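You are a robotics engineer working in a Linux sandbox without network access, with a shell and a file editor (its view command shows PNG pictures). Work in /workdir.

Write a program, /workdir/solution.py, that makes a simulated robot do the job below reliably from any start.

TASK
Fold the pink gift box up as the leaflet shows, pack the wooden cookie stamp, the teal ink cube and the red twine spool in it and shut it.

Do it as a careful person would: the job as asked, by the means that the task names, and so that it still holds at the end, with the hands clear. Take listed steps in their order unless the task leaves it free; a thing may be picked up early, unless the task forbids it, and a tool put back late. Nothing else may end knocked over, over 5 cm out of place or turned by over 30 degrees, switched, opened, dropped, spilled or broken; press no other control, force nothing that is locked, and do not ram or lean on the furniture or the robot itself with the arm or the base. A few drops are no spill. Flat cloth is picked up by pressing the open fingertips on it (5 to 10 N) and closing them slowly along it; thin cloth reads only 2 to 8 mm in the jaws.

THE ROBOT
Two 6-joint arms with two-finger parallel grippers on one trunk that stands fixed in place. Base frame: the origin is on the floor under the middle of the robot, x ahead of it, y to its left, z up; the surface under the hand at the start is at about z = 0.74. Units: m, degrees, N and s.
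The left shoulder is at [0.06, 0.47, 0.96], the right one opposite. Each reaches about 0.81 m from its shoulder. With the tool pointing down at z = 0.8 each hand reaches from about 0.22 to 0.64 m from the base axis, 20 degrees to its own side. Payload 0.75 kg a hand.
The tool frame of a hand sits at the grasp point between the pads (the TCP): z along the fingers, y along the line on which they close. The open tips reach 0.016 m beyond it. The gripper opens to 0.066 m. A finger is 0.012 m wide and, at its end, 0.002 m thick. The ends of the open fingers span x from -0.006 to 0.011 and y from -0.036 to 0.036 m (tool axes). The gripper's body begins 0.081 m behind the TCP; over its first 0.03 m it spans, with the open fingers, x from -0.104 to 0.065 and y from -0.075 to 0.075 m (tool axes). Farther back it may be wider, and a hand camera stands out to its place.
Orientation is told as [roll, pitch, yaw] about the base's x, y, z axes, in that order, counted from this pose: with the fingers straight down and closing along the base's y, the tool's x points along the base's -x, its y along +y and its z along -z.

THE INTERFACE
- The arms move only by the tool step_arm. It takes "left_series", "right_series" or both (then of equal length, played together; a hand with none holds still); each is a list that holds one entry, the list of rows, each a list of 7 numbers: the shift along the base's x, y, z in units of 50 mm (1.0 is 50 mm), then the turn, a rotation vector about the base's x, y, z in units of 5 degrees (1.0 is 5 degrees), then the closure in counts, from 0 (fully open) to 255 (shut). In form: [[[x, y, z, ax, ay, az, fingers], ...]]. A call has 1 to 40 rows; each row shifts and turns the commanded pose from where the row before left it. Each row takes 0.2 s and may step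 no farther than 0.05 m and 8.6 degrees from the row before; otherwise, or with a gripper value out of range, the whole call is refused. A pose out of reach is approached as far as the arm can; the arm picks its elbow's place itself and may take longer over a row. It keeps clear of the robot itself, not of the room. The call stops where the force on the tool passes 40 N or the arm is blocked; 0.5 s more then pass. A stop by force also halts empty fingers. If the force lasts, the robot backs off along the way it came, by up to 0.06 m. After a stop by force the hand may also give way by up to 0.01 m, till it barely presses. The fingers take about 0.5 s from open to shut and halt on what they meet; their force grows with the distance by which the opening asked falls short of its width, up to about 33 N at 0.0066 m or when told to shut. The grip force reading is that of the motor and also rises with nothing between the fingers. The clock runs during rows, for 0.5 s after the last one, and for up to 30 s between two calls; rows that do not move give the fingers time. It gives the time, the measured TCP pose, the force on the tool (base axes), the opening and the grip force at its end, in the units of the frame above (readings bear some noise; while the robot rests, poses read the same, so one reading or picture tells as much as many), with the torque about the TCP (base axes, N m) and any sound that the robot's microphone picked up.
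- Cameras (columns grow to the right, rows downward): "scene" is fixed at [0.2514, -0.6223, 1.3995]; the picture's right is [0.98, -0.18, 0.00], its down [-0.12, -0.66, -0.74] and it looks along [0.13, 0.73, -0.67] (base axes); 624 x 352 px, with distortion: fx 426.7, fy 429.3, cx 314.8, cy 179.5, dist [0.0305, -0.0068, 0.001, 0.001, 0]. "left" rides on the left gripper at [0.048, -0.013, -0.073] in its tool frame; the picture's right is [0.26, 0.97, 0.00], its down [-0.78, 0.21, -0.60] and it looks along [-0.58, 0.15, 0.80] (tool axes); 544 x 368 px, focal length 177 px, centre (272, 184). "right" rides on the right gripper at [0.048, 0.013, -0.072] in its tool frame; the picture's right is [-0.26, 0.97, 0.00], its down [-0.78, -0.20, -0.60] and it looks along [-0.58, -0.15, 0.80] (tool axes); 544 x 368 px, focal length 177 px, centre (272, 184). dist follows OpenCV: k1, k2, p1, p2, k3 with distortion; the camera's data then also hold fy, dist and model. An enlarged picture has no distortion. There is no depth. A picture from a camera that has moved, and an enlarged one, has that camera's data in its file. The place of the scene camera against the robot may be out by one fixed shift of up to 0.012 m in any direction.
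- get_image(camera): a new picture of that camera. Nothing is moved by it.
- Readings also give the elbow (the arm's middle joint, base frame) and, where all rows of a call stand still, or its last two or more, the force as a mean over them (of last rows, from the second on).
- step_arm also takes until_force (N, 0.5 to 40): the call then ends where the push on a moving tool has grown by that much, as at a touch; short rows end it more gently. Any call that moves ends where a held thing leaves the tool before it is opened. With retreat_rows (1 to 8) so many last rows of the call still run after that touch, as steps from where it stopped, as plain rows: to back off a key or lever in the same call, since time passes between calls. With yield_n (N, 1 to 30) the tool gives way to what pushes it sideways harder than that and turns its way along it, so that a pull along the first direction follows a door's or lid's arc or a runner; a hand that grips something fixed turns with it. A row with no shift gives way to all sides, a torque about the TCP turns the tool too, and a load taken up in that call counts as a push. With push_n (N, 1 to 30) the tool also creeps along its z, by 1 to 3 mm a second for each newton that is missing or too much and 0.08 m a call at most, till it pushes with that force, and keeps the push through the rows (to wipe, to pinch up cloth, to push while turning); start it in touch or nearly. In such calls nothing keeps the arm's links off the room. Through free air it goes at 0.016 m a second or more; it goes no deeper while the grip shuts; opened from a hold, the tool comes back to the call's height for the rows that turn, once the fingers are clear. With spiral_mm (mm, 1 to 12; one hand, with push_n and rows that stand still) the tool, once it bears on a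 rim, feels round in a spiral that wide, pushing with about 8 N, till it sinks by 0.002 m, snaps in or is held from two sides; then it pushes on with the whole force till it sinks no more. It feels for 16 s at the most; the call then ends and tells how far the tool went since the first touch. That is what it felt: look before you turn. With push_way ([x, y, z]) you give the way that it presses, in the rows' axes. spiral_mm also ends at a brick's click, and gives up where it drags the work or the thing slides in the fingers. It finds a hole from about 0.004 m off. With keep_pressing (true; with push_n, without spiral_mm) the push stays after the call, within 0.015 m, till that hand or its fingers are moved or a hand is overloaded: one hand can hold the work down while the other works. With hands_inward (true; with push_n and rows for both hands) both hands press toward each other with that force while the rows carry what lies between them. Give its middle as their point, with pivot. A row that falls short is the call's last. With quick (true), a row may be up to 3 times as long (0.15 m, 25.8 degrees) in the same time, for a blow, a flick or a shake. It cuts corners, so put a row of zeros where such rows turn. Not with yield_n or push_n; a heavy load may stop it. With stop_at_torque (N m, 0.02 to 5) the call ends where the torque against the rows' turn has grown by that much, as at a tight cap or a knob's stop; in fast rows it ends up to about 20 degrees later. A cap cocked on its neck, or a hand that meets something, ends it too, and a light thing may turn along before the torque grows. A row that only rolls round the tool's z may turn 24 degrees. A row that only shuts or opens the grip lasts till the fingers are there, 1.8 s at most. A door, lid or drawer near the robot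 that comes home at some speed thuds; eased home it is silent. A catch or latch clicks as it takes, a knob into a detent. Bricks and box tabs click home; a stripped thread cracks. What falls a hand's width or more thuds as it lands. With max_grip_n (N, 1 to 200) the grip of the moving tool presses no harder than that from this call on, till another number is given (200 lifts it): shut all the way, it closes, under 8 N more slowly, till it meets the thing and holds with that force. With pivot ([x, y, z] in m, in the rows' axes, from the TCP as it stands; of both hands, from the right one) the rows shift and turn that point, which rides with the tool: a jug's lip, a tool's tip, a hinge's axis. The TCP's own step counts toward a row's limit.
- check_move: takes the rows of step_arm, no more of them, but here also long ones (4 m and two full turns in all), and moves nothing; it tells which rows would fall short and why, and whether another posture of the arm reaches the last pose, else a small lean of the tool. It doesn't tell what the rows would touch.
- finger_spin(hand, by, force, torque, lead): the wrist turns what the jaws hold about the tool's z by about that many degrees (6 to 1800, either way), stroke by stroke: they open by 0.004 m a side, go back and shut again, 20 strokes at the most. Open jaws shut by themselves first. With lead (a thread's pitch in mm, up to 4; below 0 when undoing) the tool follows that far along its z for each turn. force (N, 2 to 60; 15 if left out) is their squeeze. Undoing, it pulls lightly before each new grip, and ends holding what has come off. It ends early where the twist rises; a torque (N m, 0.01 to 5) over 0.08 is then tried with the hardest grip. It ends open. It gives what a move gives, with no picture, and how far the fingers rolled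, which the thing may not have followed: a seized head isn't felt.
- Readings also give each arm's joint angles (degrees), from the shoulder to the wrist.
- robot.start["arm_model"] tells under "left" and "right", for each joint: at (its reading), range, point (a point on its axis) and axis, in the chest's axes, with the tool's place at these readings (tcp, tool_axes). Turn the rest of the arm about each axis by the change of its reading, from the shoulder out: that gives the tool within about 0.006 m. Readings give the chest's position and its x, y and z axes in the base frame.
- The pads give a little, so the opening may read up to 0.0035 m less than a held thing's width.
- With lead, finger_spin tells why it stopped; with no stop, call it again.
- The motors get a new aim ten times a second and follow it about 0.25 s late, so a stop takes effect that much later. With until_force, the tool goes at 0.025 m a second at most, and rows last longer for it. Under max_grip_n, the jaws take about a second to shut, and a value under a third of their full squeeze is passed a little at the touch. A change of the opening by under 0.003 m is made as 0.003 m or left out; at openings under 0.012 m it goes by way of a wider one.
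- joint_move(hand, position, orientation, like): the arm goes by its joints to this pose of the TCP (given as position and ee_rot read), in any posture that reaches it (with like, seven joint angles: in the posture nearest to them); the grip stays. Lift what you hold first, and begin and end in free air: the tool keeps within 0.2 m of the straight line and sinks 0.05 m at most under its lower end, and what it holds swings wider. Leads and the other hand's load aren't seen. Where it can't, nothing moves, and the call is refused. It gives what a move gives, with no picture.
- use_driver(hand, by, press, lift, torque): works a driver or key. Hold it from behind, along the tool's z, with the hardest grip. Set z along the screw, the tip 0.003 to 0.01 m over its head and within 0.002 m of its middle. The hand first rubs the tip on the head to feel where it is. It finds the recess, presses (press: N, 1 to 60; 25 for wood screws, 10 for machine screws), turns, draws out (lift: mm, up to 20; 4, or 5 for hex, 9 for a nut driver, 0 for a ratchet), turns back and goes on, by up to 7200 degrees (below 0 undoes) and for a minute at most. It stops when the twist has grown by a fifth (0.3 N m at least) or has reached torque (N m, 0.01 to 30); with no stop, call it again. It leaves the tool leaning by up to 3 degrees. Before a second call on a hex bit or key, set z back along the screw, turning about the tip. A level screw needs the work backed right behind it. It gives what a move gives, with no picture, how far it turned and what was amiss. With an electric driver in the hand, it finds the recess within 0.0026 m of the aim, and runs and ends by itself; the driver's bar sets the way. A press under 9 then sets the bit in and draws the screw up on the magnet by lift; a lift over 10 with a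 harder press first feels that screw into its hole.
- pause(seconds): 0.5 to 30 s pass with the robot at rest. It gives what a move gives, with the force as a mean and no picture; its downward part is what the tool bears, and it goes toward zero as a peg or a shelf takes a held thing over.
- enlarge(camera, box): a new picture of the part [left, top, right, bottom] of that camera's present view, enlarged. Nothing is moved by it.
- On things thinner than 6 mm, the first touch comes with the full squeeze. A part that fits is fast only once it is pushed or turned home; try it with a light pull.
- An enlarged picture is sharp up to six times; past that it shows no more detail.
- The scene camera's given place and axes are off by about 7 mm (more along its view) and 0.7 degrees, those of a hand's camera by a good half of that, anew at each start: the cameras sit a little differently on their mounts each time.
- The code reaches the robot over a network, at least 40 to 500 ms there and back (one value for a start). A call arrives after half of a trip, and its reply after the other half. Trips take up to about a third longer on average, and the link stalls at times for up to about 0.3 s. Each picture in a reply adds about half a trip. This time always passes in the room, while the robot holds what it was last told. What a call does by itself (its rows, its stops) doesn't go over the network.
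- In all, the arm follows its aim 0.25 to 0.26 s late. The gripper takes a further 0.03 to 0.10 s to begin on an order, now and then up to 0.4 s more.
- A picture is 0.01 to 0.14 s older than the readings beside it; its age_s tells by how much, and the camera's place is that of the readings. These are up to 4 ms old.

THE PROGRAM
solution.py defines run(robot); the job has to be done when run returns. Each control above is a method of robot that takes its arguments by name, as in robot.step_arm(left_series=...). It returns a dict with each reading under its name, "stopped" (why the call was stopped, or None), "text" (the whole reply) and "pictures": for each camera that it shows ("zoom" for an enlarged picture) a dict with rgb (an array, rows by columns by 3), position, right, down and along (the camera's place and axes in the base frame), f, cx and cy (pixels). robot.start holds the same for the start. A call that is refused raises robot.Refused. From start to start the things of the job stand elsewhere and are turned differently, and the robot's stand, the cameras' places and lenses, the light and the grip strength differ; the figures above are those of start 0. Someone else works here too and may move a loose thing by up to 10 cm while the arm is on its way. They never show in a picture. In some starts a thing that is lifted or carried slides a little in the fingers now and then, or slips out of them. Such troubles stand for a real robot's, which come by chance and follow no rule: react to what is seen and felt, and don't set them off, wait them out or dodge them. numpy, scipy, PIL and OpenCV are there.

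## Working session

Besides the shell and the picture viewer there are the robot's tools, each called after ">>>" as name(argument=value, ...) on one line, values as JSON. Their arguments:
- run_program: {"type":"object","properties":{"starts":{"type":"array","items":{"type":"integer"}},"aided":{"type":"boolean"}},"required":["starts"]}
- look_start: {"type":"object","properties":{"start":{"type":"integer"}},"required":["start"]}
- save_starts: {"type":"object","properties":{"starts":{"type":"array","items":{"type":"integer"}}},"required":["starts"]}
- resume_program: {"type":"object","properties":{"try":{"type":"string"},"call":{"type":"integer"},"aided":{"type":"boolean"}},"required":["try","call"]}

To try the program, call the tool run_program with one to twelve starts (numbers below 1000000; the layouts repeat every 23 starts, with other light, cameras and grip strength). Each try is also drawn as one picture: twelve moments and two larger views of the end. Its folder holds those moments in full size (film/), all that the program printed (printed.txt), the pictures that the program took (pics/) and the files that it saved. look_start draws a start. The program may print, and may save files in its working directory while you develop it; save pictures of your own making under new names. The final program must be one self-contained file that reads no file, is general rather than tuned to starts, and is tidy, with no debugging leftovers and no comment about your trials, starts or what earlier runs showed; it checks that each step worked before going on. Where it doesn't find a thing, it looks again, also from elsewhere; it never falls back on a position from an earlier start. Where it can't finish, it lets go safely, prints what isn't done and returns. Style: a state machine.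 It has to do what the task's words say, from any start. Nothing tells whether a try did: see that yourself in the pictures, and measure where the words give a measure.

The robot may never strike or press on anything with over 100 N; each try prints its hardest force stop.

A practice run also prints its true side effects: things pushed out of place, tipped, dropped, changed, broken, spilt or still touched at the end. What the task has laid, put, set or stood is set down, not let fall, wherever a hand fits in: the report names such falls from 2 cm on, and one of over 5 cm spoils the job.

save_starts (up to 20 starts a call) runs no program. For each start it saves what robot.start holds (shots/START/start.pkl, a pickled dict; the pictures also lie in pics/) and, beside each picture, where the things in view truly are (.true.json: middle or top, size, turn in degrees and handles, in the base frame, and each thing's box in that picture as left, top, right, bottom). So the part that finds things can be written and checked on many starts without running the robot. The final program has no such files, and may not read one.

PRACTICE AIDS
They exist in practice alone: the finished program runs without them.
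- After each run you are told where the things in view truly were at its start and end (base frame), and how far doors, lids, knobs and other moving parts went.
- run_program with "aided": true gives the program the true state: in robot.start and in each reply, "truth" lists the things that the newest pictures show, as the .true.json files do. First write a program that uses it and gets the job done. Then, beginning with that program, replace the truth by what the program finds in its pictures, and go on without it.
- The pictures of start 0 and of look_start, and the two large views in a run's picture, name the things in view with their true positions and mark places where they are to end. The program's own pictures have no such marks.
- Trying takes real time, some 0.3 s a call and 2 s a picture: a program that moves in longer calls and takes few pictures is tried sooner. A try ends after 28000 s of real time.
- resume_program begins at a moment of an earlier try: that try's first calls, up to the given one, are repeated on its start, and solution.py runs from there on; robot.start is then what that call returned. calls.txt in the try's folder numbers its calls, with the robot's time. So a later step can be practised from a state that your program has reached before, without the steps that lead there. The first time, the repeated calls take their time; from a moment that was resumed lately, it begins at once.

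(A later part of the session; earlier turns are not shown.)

```bash
cd /workdir; wc -l src/*.py dev/*.py; ls runs | tail -5
```

```text
   83 src/a_geometry.py
  159 src/b_arm.py
  115 src/c_blank.py
  116 src/d_vision.py
  198 src/e_motion.py
  125 src/f_moves.py
    8 dev/calls.py
   14 dev/contact.py
   30 dev/dry.py
   86 dev/dv.py
   86 dev/geo.py
   84 dev/lab.py
    7 dev/show.py
   44 dev/vis0.py
 1155 total
021_start11
022_start16
023_start16
024_start16
025_start16
```

```bash
cd /workdir; cat src/a_geometry.py src/b_arm.py src/c_blank.py
```

```text
import time
from itertools import product
from typing import NamedTuple

import cv2
import numpy as np
from scipy.ndimage import map_coordinates
from scipy.spatial.distance import cdist
from scipy.spatial.transform import Rotation

MM = 0.001
TABLE = 0.74
CARD = 0.003
SIDES = ("left", "right")
X, Y, Z = np.eye(3)
DOWN = np.diag([-1.0, 1.0, -1.0])          # tool axes with the fingers straight down
TIP = np.array([0.0025, 0.0, 0.016])       # middle of the fingertips in the tool frame
OPEN_GAP = 0.066
STAND = (0.15, 0.83)                       # front edge and top of the plate that the arms stand on


def unit(v):
    v = np.asarray(v, float)
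    return v / np.linalg.norm(v)


def cross(a, b):
    a, b = np.asarray(a, float), np.asarray(b, float)
    return a[..., [1, 2, 0]] * b[..., [2, 0, 1]] - a[..., [2, 0, 1]] * b[..., [1, 2, 0]]


def rotation(v):
    """Matrix of a rotation vector."""
    x, y, z = v
    angle = (x * x + y * y + z * z) ** 0.5
    if angle < 1e-12:
        return np.eye(3)
    k = np.array([[0, -z, y], [z, 0, -x], [-y, x, 0]]) / angle
    return np.eye(3) + np.sin(angle) * k + (1 - np.cos(angle)) * k @ k


def turn(axis, degrees):
    return rotation(np.asarray(axis, float) * np.radians(degrees))


def rotvec(matrix):
    return Rotation.from_matrix(matrix).as_rotvec()


def frame(position=(0, 0, 0), axes=None):
    t = np.eye(4)
    t[:3, 3] = position
    if axes is not None:
        t[:3, :3] = axes
    return t


def apply(t, points):
    return np.asarray(points, float) @ t[:3, :3].T + t[:3, 3]


def inverse(t):
    return frame(-t[:3, :3].T @ t[:3, 3], t[:3, :3].T)


def blend(a, b, share):
    step = rotvec(b[:3, :3] @ a[:3, :3].T)
    return frame(a[:3, 3] + share * (b[:3, 3] - a[:3, 3]), rotation(share * step) @ a[:3, :3])


def apart(a, b):
    """Distance (m) and angle (degrees) between two frames."""
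    cosine = (np.trace(a[:3, :3].T @ b[:3, :3]) - 1) / 2
    return np.linalg.norm(a[:3, 3] - b[:3, 3]), np.degrees(np.arccos(np.clip(cosine, -1, 1)))


def tool_axes(along, closing):
    """Tool axes with the fingers pointing along one direction and closing near another."""
    z = unit(along)
    y = unit(closing - np.dot(closing, z) * z)
    return np.column_stack([cross(y, z), y, z])


def discomfort(margins):
    """Cost of margins that are ample at 1 and used up at 0."""
    return float((np.maximum(1 - np.array(margins), 0) ** 2).sum())


class Chain:
    """Kinematics of one arm, up to the middle of its fingertips."""

    JOINTS = [0, 1, 3, 4, 5, 6]

    def __init__(self, start, side):
        model = start["arm_model"][side]
        chest = np.array(start["chest position"])
        self.rest = np.radians(model["at"])[self.JOINTS]
        self.limits = np.radians(model["range"])[self.JOINTS]
        self.points = np.array(model["point"])[self.JOINTS] + chest
        self.axes = np.array([unit(model["axis"][j]) for j in self.JOINTS])
        axes = Rotation.from_matrix(np.array(model["tool_axes"]).T).as_matrix()
        self.tip = frame(np.array(model["tcp"]) + chest, axes) @ frame(TIP)
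        self.upright = self.links(np.zeros(6))

    def links(self, q):
        """Tip frame, and each joint's point and axis."""
        r, t = np.eye(3), np.zeros(3)
        points, axes = np.empty((6, 3)), np.empty((6, 3))
        for j in range(6):
            points[j], axes[j] = r @ self.points[j] + t, r @ self.axes[j]
            r = r @ rotation(self.axes[j] * (q[j] - self.rest[j]))
            t = points[j] - r @ self.points[j]
        return frame(t, r) @ self.tip, points, axes

    def forward(self, q):
        return self.links(q)[0]

    def jacobian(self, q):
        pose, points, axes = self.links(q)
        return pose, np.vstack([cross(axes, pose[:3, 3] - points).T, axes.T])

    def droop(self, q):
        """How far the arm's own weight pulls each joint past its command."""
        pose, points, axes = self.links(q)
        weights = [(1, 0.79, 0.3 * points[1] + 0.7 * points[2]), (2, 0.32, (points[2] + points[3]) / 2),
                   (3, 0.41, (points[3] + points[4]) / 2), (4, 0.12, points[4]),
                   (5, 0.6, apply(pose, [-0.015, 0, -0.115]))]
        torque = sum(cross(at - points, -9.81 * mass * Z) * (np.arange(6) <= last)[:, None]
                     for last, mass, at in weights)
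        return (torque * axes).sum(1) * np.radians([0, 0.145, 0.19, 0.8, 0.8, 0])

    def solve(self, goal, q):
        """Joint angles nearest to q for a tip frame, and what is still missing (m)."""
        weights = np.array([1, 1, 1, 0.3, 0.3, 0.3])
        for _ in range(40):
            pose, jac = self.jacobian(q)
            miss = np.r_[goal[:3, 3] - pose[:3, 3], rotvec(goal[:3, :3] @ pose[:3, :3].T)] * weights
            if np.abs(miss).max() < 5e-6:
                break
            jac = jac * weights[:, None]
            step = np.linalg.solve(jac.T @ jac + 1e-5 * np.eye(6), jac.T @ miss)
            q = np.clip(q + step * min(1, 0.4 / np.abs(step).max()), *self.limits.T)
        return q, np.linalg.norm(miss)

    def postures(self, poses):
        """Joint angles along some tip frames, and how badly the arm likes them (0 at best, 1 and more at a limit)."""
        poses = np.array(poses)
        tip, points, axes = self.upright
        upper, fore = points[2] - points[1], points[4] - points[2]
        a, b = np.linalg.norm(upper), np.linalg.norm(fore)
        reach = (poses @ np.r_[apply(inverse(tip), points[4]), 1])[:, :3] - points[1]
        d = np.linalg.norm(reach, axis=1)
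        swing, slope = np.arctan2(reach[:, 1], reach[:, 0]), np.arccos(reach[:, 2] / d)
        shoulder = slope - np.arccos(np.clip((a * a + d * d - b * b) / (2 * a * d), -1, 1))
        forearm = slope + np.arccos(np.clip((b * b + d * d - a * a) / (2 * b * d), -1, 1))
        shoulder -= np.arctan2(upper[0], upper[2])
        wrist = Rotation.from_euler("ZY", np.c_[swing, forearm]).inv() * Rotation.from_matrix(
            poses[:, :3, :3] @ tip[:3, :3].T)
        q = np.c_[swing, shoulder, forearm - shoulder, wrist.as_euler("ZYZ")]
        options = []
        for flip in (0, 1):
            option = q * [1, 1, 1, 1, 1 - 2 * flip, 1] + flip * np.pi * np.array([0, 0, 0, 1, 0, 1])
            rolls = np.unwrap(option[:, [3, 5]], axis=0)
            option[:, [3, 5]] = rolls - 2 * np.pi * np.round((rolls.max(0) + rolls.min(0)) / (4 * np.pi))
            option *= axes.sum(1).round()
            slack = np.degrees(np.minimum(option - self.limits[:, 0], self.limits[:, 1] - option)).min()
            whirl = np.degrees(np.abs(np.diff(option[:, 3]))).max(initial=0)
            ease = [(0.6 - d.max()) / 0.09, (d.min() - 0.17) / 0.08, slack / 15, 1.4 - whirl / 50,
                    0.3 + np.degrees(np.abs(option[:, 4])).min() / 30]
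            options.append((discomfort(ease) + 0.01 * np.abs(option[:, 3]).mean(), option))
        return min(options, key=lambda pair: pair[0])


class Arm:
    """One arm: its calibration, its commanded pose and the play of its joints."""

    FRICTION = np.radians([0.2, 0.58, 0.45, 0.15, 0.1, 0.22])
    STIFFNESS = np.array([100, 390, 300, 60, 70, 20])

    def __init__(self, start, side):
        self.side = side
        self.chain = Chain(start, side)
        self.offset = np.zeros(6)              # true joint angles less the readings
        self.mount = np.zeros(6)               # shift and turn of the camera on its mount
        self.read(start)
        self.command = frame(self.chain.forward(self.q - self.chain.droop(self.q))[:3, 3], DOWN)
        self.sag = np.zeros(6)                 # lead of the command that the model misses
        self.sense = np.zeros(6)               # which way each joint last went
        self.aim = self.q + self.offset
        self.strain = np.zeros(6)
        self.push = np.zeros(3)
        self.grip = 0

    def read(self, reply):
        angles = Rotation.from_euler("xyz", reply[self.side + "_ee_rot"], degrees=True)
        self.reading = frame(reply[self.side + "_position"], angles.as_matrix() @ DOWN) @ frame(TIP)
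        coarse = np.radians(reply[self.side + "_joint angles"])[Chain.JOINTS]
        pose, jac = self.chain.jacobian(coarse)
        miss = self.reading[:3, 3] - pose[:3, 3]
        self.q = coarse + jac[:3].T @ np.linalg.solve(jac[:3] @ jac[:3].T + 1e-4 * np.eye(3), miss)
        self.gap = reply[self.side + "_finger_gap"]
        self.force = np.array(reply[self.side + "_ft_force"])

    @property
    def rest_pose(self):
        return frame([0.3, 0.4 if self.side == "left" else -0.3, 0.98], DOWN)

    @property
    def pose(self):
        """Where the fingertips truly are."""
        return self.chain.forward(self.q + self.offset)

    @property
    def target(self):
        """Where the fingertips were last sent."""
        return self.chain.forward(self.aim)

    def row(self, aim, grip, push):
        """The step_arm row for these true joint angles, this closure and this force on the work."""
        strain = self.chain.jacobian(aim)[1][:3].T @ push / self.STIFFNESS
        moved = aim + strain - self.aim - self.strain
        self.sense = np.clip(self.sense + moved / np.radians(0.06), -1, 1)
        self.aim, self.strain, self.grip, self.push = aim, strain, grip, push
        lead = self.sag + strain + self.sense * self.FRICTION - self.chain.droop(aim)
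        goal = self.chain.forward(aim - self.offset + lead)
        old, new = self.command @ frame(-TIP), goal @ frame(-TIP)
        self.command = goal
        shift = (new[:3, 3] - old[:3, 3]) / 0.05
        spin = np.degrees(rotvec(new[:3, :3] @ old[:3, :3].T)) / 5
        return [float(v) for v in np.r_[shift, spin]] + [int(round(grip))]

    def learn_sag(self, share):
        """After a move through free air, take up what the joints still lack."""
        self.sag += share * (self.aim - self.offset - self.q)

    def restart(self):
        """After a stop the command is the reading."""
        self.command = self.reading
        self.aim = self.q + self.offset
        self.sense, self.strain, self.push = np.zeros(6), np.zeros(6), np.zeros(3)


def mirrored(half):
    return half + [(x, -y) for x, y in half[::-1] if y != 0]


HALF_OUTLINE = [
    (-111.8, 0), (-113.1, 5), (-116.8, 8.6), (-121.7, 9.8), (-121.7, 90), (-119.5, 90), (-118.2, 120),
    (-104, 145), (-66.3, 145), (-61.5, 140.5), (-61, 93), (-59.5, 95), (-59.8, 157.5), (-56, 157.5),
    (-53.3, 224), (-42.5, 224), (-40, 226.6), (-22, 226.6), (-19.5, 224), (19.5, 224), (22, 226.6),
    (40, 226.6), (42.5, 224), (53.3, 224), (56, 157.5), (59.8, 157.5), (59.5, 95), (61, 93),
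    (61.5, 140.5), (66.3, 145), (104, 145), (118.2, 120), (119.5, 92), (122, 90), (124.5, 84),
    (126.5, 93), (130, 100.8), (140.4, 113.6), (154.3, 125.3), (172.5, 137), (211, 137), (230, 84),
    (238, 84), (238, 78.7), (272, 78.7), (282, 77), (290, 71), (294, 63), (295, 55), (295, 0)]
OUTLINE = np.array(mirrored(HALF_OUTLINE)) * MM


def outline_samples(step=0.005):
    """Points along the flat blank's top edge, with their outward normals."""
    points, normals = [], []
    for a, b in zip(OUTLINE, np.roll(OUTLINE, -1, 0)):
        length = np.linalg.norm(b - a)
        in_slit = max(abs(abs(a[0]) - 0.0605), abs(abs(b[0]) - 0.0605)) < 0.002
        if length < step or in_slit:
            continue
        count = int(length / step)
        for share in (np.arange(count) + 0.5) / count:
            points.append([*(a + share * (b - a)), CARD])
            normals.append([(a - b)[1] / length, (b - a)[0] / length, 0])
    return np.array(points), np.array(normals)


EDGE_POINTS, EDGE_NORMALS = outline_samples()


def lying(x, y, yaw):
    """Frame of a thing that lies on the table."""
    return frame([x, y, TABLE], rotation([0, 0, yaw]))




def side_panels(side, s):
    """The panels on one side of the blank: parent, a point of the crease, outward heading, corners."""
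    ear = [(61, 90), (61.5, 140.5), (66.3, 145), (104, 145), (118.2, 120), (119.5, 90)]
    wing = [(124.5, 82.5), (126.5, 93), (130, 100.8), (140.4, 113.6), (154.3, 125.3), (172.5, 137),
            (211, 137), (230, 82.5)]
    panels = {
        "front ear": ("front", (-90, 90), [(-x, y) for x, y in ear]),
        "back ear": ("back", (90, 90), ear),
        "outer": ("base", (0, 93.3), [(-59.7, 93.3), (-59.7, 156.4), (59.7, 156.4), (59.7, 93.3)]),
        "top": (side + " outer", (0, 156.4), [(-56, 156.4), (-56, 163), (56, 163), (56, 156.4)]),
        "inner": (side + " top", (0, 163), [(-56, 163), (-53.3, 224), (53.3, 224), (56, 163)]),
        "wing": ("lid", (180, 82.5), wing)}
    return {f"{side} {name}": (parent, (x, s * y), 90 * s, [(u, s * v) for u, v in corners])
            for name, (parent, (x, y), corners) in panels.items()}


PANELS = {
    "base": (None, (0, 0), 0, mirrored([(-59, 93.3), (59, 93.3)])),
    "front": ("base", (-59, 0), 180, mirrored([(-121.7, 90), (-59, 90)])),
    "back": ("base", (59, 0), 0, mirrored([(59, 90), (122, 90)])),
    "lid": ("back", (122, 0), 0, mirrored([(122, 82.5), (237, 82.5)])),
    "tuck": ("lid", (237, 0), 0, mirrored([(237, 78.7)] + HALF_OUTLINE[-6:-1])),
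    **side_panels("left", 1), **side_panels("right", -1)}


def borders(corners):
    """Outward normals and distances of a convex panel's edges."""
    corners = np.array(corners) * MM
    normals = (np.roll(corners, -1, 0) - corners)[:, ::-1] * [1, -1]
    normals /= np.linalg.norm(normals, axis=1, keepdims=True)
    normals *= np.sign(((corners - corners.mean(0)) * normals).sum(1))[:, None]
    return normals, (corners * normals).sum(1)


BORDERS = {name: borders(panel[3]) for name, panel in PANELS.items()}


class Carton:
    """The box as far as it is folded: its place on the table and the angle of every crease."""

    def __init__(self, place, angles=None):
        self.place = np.array(place, float)
        self.angles = {name: 0.0 for name in PANELS} | (angles or {})
        self.frames = {}

    def bent(self, angles):
        return Carton(self.place, self.angles | angles)

    @property
    def base(self):
        return lying(*self.place)

    def crease(self, name):
        """Frame on a panel's crease, fixed to its parent: x outward, z to the inside of the fold."""
        parent, (x, y), heading, _ = PANELS[name]
        return self.panel(parent) @ frame([x * MM, y * MM, 0], turn(Z, heading))

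    def flap(self, name):
        """The crease's frame, turned with the panel."""
        return self.crease(name) @ frame(axes=turn(Y, -self.angles[name]))

    def panel(self, name):
        """Frame that takes a panel's points from the middle plane of the flat blank to their place."""
        parent, (x, y), heading, _ = PANELS[name]
        if parent is None:
            return self.base @ frame([0, 0, CARD / 2])
        if name not in self.frames:
            self.frames[name] = self.flap(name) @ inverse(frame([x * MM, y * MM, 0], turn(Z, heading)))
        return self.frames[name]

    def beside(self, name, points):
        """How far points lie beyond a panel's border, and how far to the inside of its middle plane."""
        local = apply(inverse(self.panel(name)), points)
        normals, distances = BORDERS[name]
        return (local[..., :2] @ normals.T - distances).max(-1), local[..., 2]
```

```bash
cd /workdir; cat src/d_vision.py src/e_motion.py src/f_moves.py
```

```text
class View:
    """A picture with its camera; a hand's view keeps the arm's reading for later correction."""

    def __init__(self, picture, arm=None):
        self.rgb = picture["rgb"].astype(np.float32)
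        self.focal = np.array([picture["f"], picture.get("fy", picture["f"])])
        self.centre = np.array([picture["cx"], picture["cy"]]) - 0.5
        self.dist = picture.get("dist", np.zeros(5))
        axes = np.column_stack([picture["right"], picture["down"], picture["along"]])
        self.given = frame(picture["position"], Rotation.from_matrix(axes).as_matrix())
        self.pose = self.given
        self.arm = arm
        if arm:
            self.q, self.gap = arm.q.copy(), arm.gap
            self.seat = inverse(arm.chain.forward(self.q)) @ self.given
            self.pose = self.corrected(arm.offset, arm.mount)

    def corrected(self, offset, mount):
        seat = frame(self.seat[:3, 3] + mount[:3], rotation(mount[3:]) @ self.seat[:3, :3])
        return self.arm.chain.forward(self.q + offset) @ seat

    def project(self, points, pose=None):
        """Pixels and depths of points in the base frame."""
        pose = self.pose if pose is None else pose
        local = (points - pose[:3, 3]) @ pose[:3, :3]
        flat = local[..., :2] / np.maximum(local[..., 2:], 1e-3)
        r2 = np.minimum((flat ** 2).sum(-1, keepdims=True), 2.0)
        flat = flat * (1 + self.dist[0] * r2 + self.dist[1] * r2 ** 2)
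        return self.centre + self.focal * flat, local[..., 2]

    def sample(self, image, pixels):
        return map_coordinates(image, [pixels[..., 1], pixels[..., 0]], order=1, cval=np.nan)


def find_outline(view, pose, box, reach):
    """Where the flat blank's edge shows within reach pixels of where it is expected."""
    points, normals = apply(box, EDGE_POINTS), EDGE_NORMALS @ box[:3, :3].T
    pixels, depth = view.project(points, pose)
    along = view.project(points + 1e-4 * cross(Z, normals), pose)[0] - pixels
    out = np.column_stack([along[:, 1], -along[:, 0]])
    out /= np.linalg.norm(out, axis=1, keepdims=True) + 1e-12
    out *= np.sign(((view.project(points + 1e-4 * normals, pose)[0] - pixels) * out).sum(1))[:, None]
    steps = np.arange(-reach - 3, reach + 3.01, 0.5)
    line = pixels[:, None] + out[:, None] * steps[:, None]
    pink = view.sample(view.rgb[..., 0] - view.rgb[..., 1], line)
    red = view.sample(view.rgb[..., 0], line)
    at = np.nan_to_num(pink[:, 4:-8] - pink[:, 8:-4]).argmax(1) + 6
    rows = np.arange(len(points))[:, None]
    window = pink[rows, at[:, None] + np.arange(-5, 6)]
    inner, outer = window[:, :1], window[:, -1:]
    shift = steps[at] + (np.clip((window - outer) / (inner - outer + 1e-6), -0.1, 1.1).sum(1) - 5.5) / 2
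    lit = np.minimum(red[rows[:, 0], at + 6], red[rows[:, 0], at - 5]) > 0.6 * np.nanmax(red, initial=1) * 0.8
    good = (depth > 0.02) & ((inner - outer)[:, 0] > 20) & lit & np.isfinite(shift)
    return np.flatnonzero(good), (pixels + out * shift[:, None])[good], out[good]


def robust_fit(residuals, start, spread, scale, rounds=6, prior=None):
    """Gauss-Newton with outlier weights and a prior of the given spread."""
    x = np.array(start, float)
    prior = x.copy() if prior is None else prior
    for _ in range(rounds):
        miss = residuals(x)
        jac = np.column_stack([(residuals(x + 1e-5 * e) - miss) / 1e-5 for e in np.eye(len(x))])
        weight = 1 / (1 + (miss / scale) ** 2) / scale ** 2
        normal = jac.T @ (jac * weight[:, None]) + np.diag(1 / spread ** 2)
        x -= np.linalg.solve(normal, jac.T @ (weight * miss) + (x - prior) / spread ** 2)
    return x


def lock_on(view, box):
    """Edge matches of one view, found by letting its camera drift toward the blank."""
    x = np.zeros(6)

    def pose(x):
        return frame(view.pose[:3, 3] + x[:3], rotation(x[3:]) @ view.pose[:3, :3])

    for reach in (24, 14, 7, 3):
        index, pixels, out = find_outline(view, pose(x), box, reach)
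        if len(index) < 25:
            return None
        points = apply(box, EDGE_POINTS[index])

        def misses(x):
            return ((view.project(points, pose(x))[0] - pixels) * out).sum(1)

        x = robust_fit(misses, x, np.r_[[0.004] * 3, [0.03] * 3], max(0.5, reach / 4), 4, np.zeros(6))
    return (index, pixels, out) if np.median(np.abs(misses(x))) < 0.5 else None


def calibrate(arms, views, place):
    """Fit joint offsets, camera mounts and the blank's place to views of the flat blank."""
    found = [(view, lock_on(view, lying(*place))) for view in views]
    found = [(view, match) for view, match in found if match]
    slot = {arm.side: 3 + 13 * k for k, arm in enumerate(arms)}
    x = np.concatenate([place] + [np.r_[arm.offset, arm.mount, 0] for arm in arms])
    prior = np.r_[place, np.zeros(13 * len(arms))]
    per_arm = np.r_[np.radians([0.5, 0.5, 0.5, 2, 2, 2]), [0.004] * 3, np.radians([0.4] * 3), 0.5]
    spread = np.concatenate([[0.05, 0.05, 0.2]] + [per_arm] * len(arms))

    def misses(x):
        box, parts = lying(*x[:3]), []
        for view, (index, pixels, out) in found:
            own = x[slot[view.arm.side]:]
            seen = view.project(apply(box, EDGE_POINTS[index]), view.corrected(own[:6], own[6:12]))[0]
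            parts.append(((seen - pixels) * out).sum(1) + own[12])
        return np.concatenate(parts)

    for scale in (8, 2, 0.8):
        x = robust_fit(misses, x, spread, scale, 3, prior)
    for arm in arms:
        own = x[slot[arm.side]:]
        arm.aim = arm.aim + own[:6] - arm.offset
        arm.offset, arm.mount = own[:6].copy(), own[6:12].copy()
    return x[:3], np.median(np.abs(misses(x))), [view for view, _ in found]


class Trouble(Exception):
    """A step did not work."""


class Stance(NamedTuple):
    """Where a hand's fingertips are to be, its opening, and the force that it puts on the work."""
    pose: np.ndarray
    gap: float
    push: np.ndarray = np.zeros(3)


def closure(gap):
    return 255 * (1 - np.clip(gap / OPEN_GAP, 0, 1))


def finger_size(depth):
    """Half the width, and the thickness, of a finger so many millimetres from its end."""
    return 6 + 24 * min(depth / 52, 1), 2 + 25 * min(depth / 52, 1)


def hand_balls():
    """Balls that fill a shut hand: centre in the tip frame, radius, and the way in which they open."""
    balls = []
    for depth, s, k in product((10, 20, 32, 46, 64, 84), (1, -1), (-1, 0, 1)):
        width, thickness = finger_size(depth)
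        balls.append((k * (width - thickness / 2), s * thickness / 2, -depth, thickness / 2, s))
    balls += [(x, y, -114, 18, 0) for x, y in product((-15, 11), (-59, -30, 0, 30, 59))]
    balls += [(x, y, z, 16, 0) for x, y, z in product((-91, -65), (-10, 10), (-112, -135))]
    balls += [(47, y, -108, 17, 0) for y in (-14, 14)] + [(0, 0, z, 36, 0) for z in (-150, -185, -216)]
    return np.array(balls) * [MM, MM, MM, MM, 0.5]


HAND_BALLS = hand_balls()
ARM_RADII = np.r_[HAND_BALLS[:, 3], [0.033] * 5]


def arm_balls(arm, q, gap):
    pose, joints, _ = arm.chain.links(q)
    forearm = joints[4] + np.linspace(0.15, 0.9, 5)[:, None] * (joints[2] - joints[4])
    return np.vstack([apply(pose, HAND_BALLS[:, :3] + gap * HAND_BALLS[:, 4:] * Y), forearm])


def room_left(centres, carton, touched=()):
    """Distance of points from the robot's stand and from the box's panels, but for those to be touched."""
    room = np.maximum(centres[..., 0] - STAND[0], centres[..., 2] - STAND[1])
    for name in PANELS if carton else ():
        if name not in touched:
            beyond, height = carton.beside(name, centres)
            room = np.minimum(room, np.hypot(np.maximum(beyond, 0), height) - CARD / 2)
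    return room


class Body:
    """Both arms and the cameras."""

    def __init__(self, robot):
        self.robot = robot
        self.arms = {side: Arm(robot.start, side) for side in SIDES}
        self.left, self.right = self.arms["left"], self.arms["right"]

    def call(self, name, **arguments):
        reply = getattr(self.robot, name)(**arguments)
        if "left_position" in reply:
            for arm in self.arms.values():
                arm.read(reply)
        return reply

    def look(self, camera):
        return View(self.call("get_image", camera=camera)["pictures"][camera], self.arms.get(camera))

    def trace(self, courses, speed):
        """Joint angles, closure and force for each row and arm, on straight lines through the stances."""
        paths = {arm: [] for arm in courses}
        last = {arm: Stance(arm.target, OPEN_GAP * (1 - arm.grip / 255), arm.push) for arm in courses}
        for stances in zip(*courses.values()):
            count = 1
            for arm, new in zip(courses, stances):
                distance, angle = apart(last[arm].pose, new.pose)
                count = max(count, distance / (0.2 * speed), angle / 6.5, abs(new.gap - last[arm].gap) / 0.022)
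            count = int(np.ceil(count - 1e-6))
            for arm, new in zip(courses, stances):
                old, q = last[arm], paths[arm][-1][0] if paths[arm] else arm.aim
                for share in np.arange(1, count + 1) / count:
                    q, miss = arm.chain.solve(blend(old.pose, new.pose, share), q)
                    if miss > 0.002:
                        raise Trouble(f"the {arm.side} hand does not reach {np.round(new.pose[:3, 3], 3)}")
                    gap, push = old.gap + share * (new.gap - old.gap), old.push + share * (new.push - old.push)
                    paths[arm].append((q, closure(gap), push))
                last[arm] = new
        return paths

    def play(self, paths, **options):
        """Run joint paths, given by arm; tells why it was stopped, if it was."""
        length = max(len(path) for path in paths.values())
        for first in range(0, length, 40):
            rows = range(first, min(first + 40, length))
            series = {arm.side + "_series": [[arm.row(*path[min(k, len(path) - 1)]) for k in rows]]
                      for arm, path in paths.items()}
            reply = self.call("step_arm", **series, **options)
            if reply["stopped"]:
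                for arm in paths:
                    arm.restart()
                return reply["stopped"]
        return None

    def go(self, courses, speed, **options):
        return self.play(self.trace(courses, speed), **options)

    def move(self, arm, poses, speed=0.1, gap=None, push=(0, 0, 0), **options):
        gap = OPEN_GAP * (1 - arm.grip / 255) if gap is None else gap
        return self.go({arm: [Stance(pose, gap, np.array(push, float)) for pose in poses]}, speed, **options)

    def other(self, arm):
        return self.left if arm is self.right else self.right

    def clearances(self, arm, path, gaps, carton, touched=()):
        """For each set of joint angles, the room around the arm; the fingertips may come down to the table."""
        other = self.other(arm)
        centres = np.array([arm_balls(arm, q, gap) for q, gap in zip(path, gaps)])
        between = cdist(centres.reshape(-1, 3), arm_balls(other, other.aim, other.gap)) - ARM_RADII
        between = between.min(1).reshape(len(path), -1) - 0.012
        over_table = np.where(ARM_RADII > 0.01, centres[..., 2] - TABLE, 1)
        return (np.minimum.reduce([room_left(centres, carton, touched), between, over_table]) - ARM_RADII).min(1)

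    def choose(self, arm, courses, carton, touched=()):
        """Of some courses, the one that leaves the arm most at ease, and its first joint angles."""
        rated = sorted(((*arm.chain.postures([s.pose for s in course]), course) for course in courses),
                       key=lambda entry: entry[0])
        best = (np.inf, None, None)
        for cost, path, course in rated:
            if cost >= best[0]:
                break
            room = self.clearances(arm, path, [s.gap for s in course], carton, touched).min()
            best = min(best, (cost + discomfort([room / 0.01]), path[0], course), key=lambda entry: entry[0])
        self.cost = best[0]
        return best[2], arm.chain.solve(best[2][0].pose, best[1])[0]

    def route(self, arm, goal, gap, carton):
        """Joint angles, one set a row, of a way through free air to the goal's joint angles."""
        def lifted(q, height):
            here = arm.chain.forward(q)
            return arm.chain.solve(frame(height * Z) @ here @ frame([0, 0, -height / 3]), q)[0]

        def rows(corners):
            path = [corners[0]]
            for a, b in zip(corners, corners[1:]):
                frames = [arm.chain.forward(a + s * (b - a)) for s in np.linspace(0, 1, 7)]
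                distance, angle = 6 * np.max([apart(*pair) for pair in zip(frames, frames[1:])], 0)
                count = int(np.ceil(max(distance / 0.035, angle / 7, np.degrees(np.abs(b - a).max()) / 10)))
                path += [a + (b - a) * (k + 1) / count for k in range(count)]
            return path

        rest = arm.chain.postures([arm.rest_pose])[1][0]
        heights = sorted(product((0, 0.06, 0.14), repeat=2), key=sum)
        best = (-1, None)
        for via, (first, last) in product(([], [rest]), heights):
            path = rows([arm.aim, lifted(arm.aim, first), *via, lifted(goal, last), goal]) + [goal]
            room = self.clearances(arm, path, [gap] * len(path), carton)
            above = [apply(arm.chain.forward(q), [0, 0, 0])[2] - TABLE for q in path]
            room = np.minimum(room, above)
            best = max(best, (room.min() - min(0.015, room[0], room[-1]), path), key=lambda pair: pair[0])
            if best[0] > -0.002:
                break
        return best[1][1:]

    def travel(self, arm, courses, carton, touched=()):
        """Go through free air to the beginning of the best of some courses, and give that course."""
        course, goal = self.choose(arm, courses, carton, touched)
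        if apart(arm.chain.forward(goal), course[0].pose)[0] > 0.002:
            raise Trouble(f"the {arm.side} hand does not reach {np.round(course[0].pose[:3, 3], 3)}")
        path = self.route(arm, goal, max(course[0].gap, arm.gap), carton)
        if self.play({arm: [(q, closure(course[0].gap), np.zeros(3)) for q in path]}):
            raise Trouble(f"the {arm.side} hand was stopped on its way")
        return course

    def park(self, arm, carton):
        self.travel(arm, [[Stance(arm.rest_pose, OPEN_GAP)]], carton)

    def press(self, arm, force, rows=3):
        """Bear on whatever the fingertips touch with this force."""
        shares = np.arange(1, rows + 1) / rows
        return self.play({arm: [(arm.aim, arm.grip, arm.push + s * (force - arm.push)) for s in shares]})

    def squeeze(self, arm, gap, rows=4, **options):
        """Open or shut the fingers where the hand is."""
        return self.play({arm: [(arm.aim, closure(gap), arm.push)] * rows}, **options)

    def settle(self, arm, within=0.0008, tries=3):
        """In free air, close in on the last target."""
        for _ in range(tries):
            if apart(arm.pose, arm.target)[0] < within:
                break
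            lack = arm.aim - arm.offset - arm.q
            arm.learn_sag(0.7)
            arm.sense = np.where(np.abs(lack) > np.radians(0.12), np.sign(lack), arm.sense)
            self.play({arm: [(arm.aim, arm.grip, arm.push)] * 2})




def leaning(heading, lean):
    """Direction from the fingertips to the wrist."""
    return turn(Z, heading) @ turn(Y, lean) @ Z


def hand_at(place, point, wrist, closing, finger=0.0):
    """Tip frame for a point (mm) and directions in a frame; finger is that point's offset on the closing line."""
    axes = tool_axes(-np.asarray(wrist, float), np.asarray(closing, float))
    return place @ frame(np.asarray(point, float) * MM, axes) @ frame([0, -finger, 0])


def raised(pose, height):
    return frame(height * Z) @ pose


def drag(body, arm, carton, goal, spot, closing):
    """Slide the box over the table with both fingertips on its floor."""
    def pose(place, height):
        return hand_at(lying(*place), (*spot, height), Z, closing)

    body.move(arm, [pose(carton.place, 90), pose(carton.place, 9)], 0.12, gap=OPEN_GAP)
    body.move(arm, [pose(carton.place, 3)], 0.02)
    body.press(arm, -16 * Z)
    way = (pose(goal, 3) - pose(carton.place, 3))[:3, 3]
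    body.move(arm, [pose(goal, 3)], 0.05, push=-16 * Z + 7 * way / max(np.linalg.norm(way), 0.02))
    body.move(arm, [pose(goal, 3)] * 2 + [pose(goal, 90)], 0.1)


def pinch_up(body, arm, carton, name, length, along=0, roll=22, hand=1):
    """Lift a flap a little: one fingertip stands at its crease, the other pinches its edge, the hand rolls in."""
    crease = carton.crease(name)

    def pose(lean, gap, x, height=0.0):
        height += 1.5 + 2 * np.sin(np.radians(max(-lean, 0)))
        return hand_at(crease, (x, along, height), leaning(0, lean), hand * X, -hand * gap / 2)

    x, load = max(length * np.cos(np.radians(carton.angles[name])) - 63.3, -5), -24 * Z
    body.travel(arm, [[Stance(pose(2, OPEN_GAP, x, 45), OPEN_GAP)]], carton)
    body.move(arm, [pose(2, OPEN_GAP, x + 3, 25), pose(2, OPEN_GAP, x + 1, 5)], 0.08)
    body.move(arm, [pose(2, OPEN_GAP, x, 5)])
    body.settle(arm)
    body.move(arm, [pose(2, OPEN_GAP, x)], 0.02)
    body.press(arm, load)
    body.squeeze(arm, 0, 6, max_grip_n=6)
    gap = arm.gap
    x = apply(inverse(crease), arm.pose[:3, 3])[0] / MM - gap / MM / 2
    body.move(arm, [pose(-lean, gap, x) for lean in (0, 2, *np.linspace(4, roll, 6))], 0.05, push=load)
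    body.call("pause", seconds=3)
    held = arm.gap > 0.04
    body.squeeze(arm, OPEN_GAP, 3)
    body.move(arm, [raised(arm.target, 0.003), raised(pose(0, OPEN_GAP, x + 4), 0.045)], 0.1)
    return held


def backed(pose, distance):
    return pose @ frame([0, 0, -distance])


def hook_course(crease, rest, top, along=0, hand=1, lean=10):
    """One fingertip gets behind a lifted wall and folds it over: the way there, and the fold."""
    def stance(u, z, gap=OPEN_GAP):
        return Stance(hand_at(crease, (u, along, z), leaning(0, lean), hand * X, hand * gap / 2), gap)

    def lifting(angle, radius):
        """The wall's edge keeps its place on the pad, where it could not slide."""
        edge = radius * leaning(0, 90 - angle) - overlap * leaning(0, lean)
        return stance(edge[0], edge[2])

    def behind(angle, gap):
        u, _, z = turn(Y, -angle) @ [42, 0, -2.5]
        return stance(u, z, gap)

    overlap = 60 * np.sin(np.radians(rest)) - 2
    lift = [lifting(angle, 62) for angle in np.linspace(rest, 80, 6)]
    fold = [behind(*pair) for pair in zip(np.linspace(85, top, 7), np.linspace(OPEN_GAP, 0.03, 7))]
    return [stance(69, 50), stance(67, 2)], lift + fold


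def hold_down(body, arm, carton, pose, force=16):
    body.travel(arm, [[Stance(raised(pose, 0.04), OPEN_GAP)]], carton)
    body.move(arm, [raised(pose, 0.006)], 0.1)
    body.move(arm, [pose], 0.02)
    body.press(arm, -force * Z)


def hand_axes(heading, lean, roll):
    """Tool axes for a hand that leans toward a heading; at no roll the fingers close in the plane of the lean."""
    return turn(Z, heading) @ turn(Y, lean) @ turn(Z, roll - 90) @ DOWN


FINGER_EDGES = np.array([(k * finger_size(d)[0], s * finger_size(d)[1], -d)
                         for d in range(0, 60, 2) for k in (-1, 0, 1) for s in (-1, 1)]) * MM


def against(carton, name, point, axes):
    """The shut hand's tip frame over a point (mm) of a flap, with the fingers just touching its outer face."""
    flap = carton.flap(name)
    pose = frame(apply(flap, np.array([*point, 0]) * MM), carton.base[:3, :3] @ axes)
    beyond, height = carton.beside(name, apply(pose, FINGER_EDGES))
    return frame(-flap[:3, 2] * (height[beyond < 0].max() + CARD / 2)) @ pose


def ear_courses(carton, side, end, top=138):
    """The shut fingertips get behind an ear, swing it in (to the ninth stance) and let it come back."""
    name, s = f"{side} {end} ear", 1 if side == "left" else -1
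    point = (38, 7 * np.sign(carton.crease(name)[2, 1]))
    angles = [*np.linspace(carton.angles[name], top, 7), top - 25, top - 55]
    states = [carton.bent({name: angle}) for angle in angles]
    choices = {"back": ((60, 75, 90), (100, 115, 130), (42, 50), (30, 40, 50)),
               "front": ((80, 100, 120), (90, 105, 120), (20, 35, 48), (20, 35, 48))}[end]
    for h0, h1, l0, l1, roll in product(*choices, (0, 90, 180, 270)):
        poses = [against(state, name, point, hand_axes(s * (h0 + k * (h1 - h0)), l0 + k * (l1 - l0), roll))
                 for state, k in zip(states, np.clip(np.array(angles) / top, 0, 1))]
        first, last = (frame(-0.012 * states[k].flap(name)[:3, 2]) @ poses[k] for k in (0, -1))
        yield [Stance(pose, 0) for pose in (backed(first, 0.05), first, *poses, backed(last, 0.05))]


def grip_courses(carton, side, along):
    """The fingers come down on the front wall, one on each side."""
    s = 1 if side == "left" else -1
    for lean, hand in product((10, 0, 20, 30, 40), (1, -1)):
        pose = hand_at(carton.flap("front"), (41, -s * along, 0), [np.cos(np.radians(lean)), -s * np.sin(np.radians(lean)), 0], hand * Z)
        yield [Stance(backed(pose, 0.05), 0.04), Stance(pose, 0.04)]
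```

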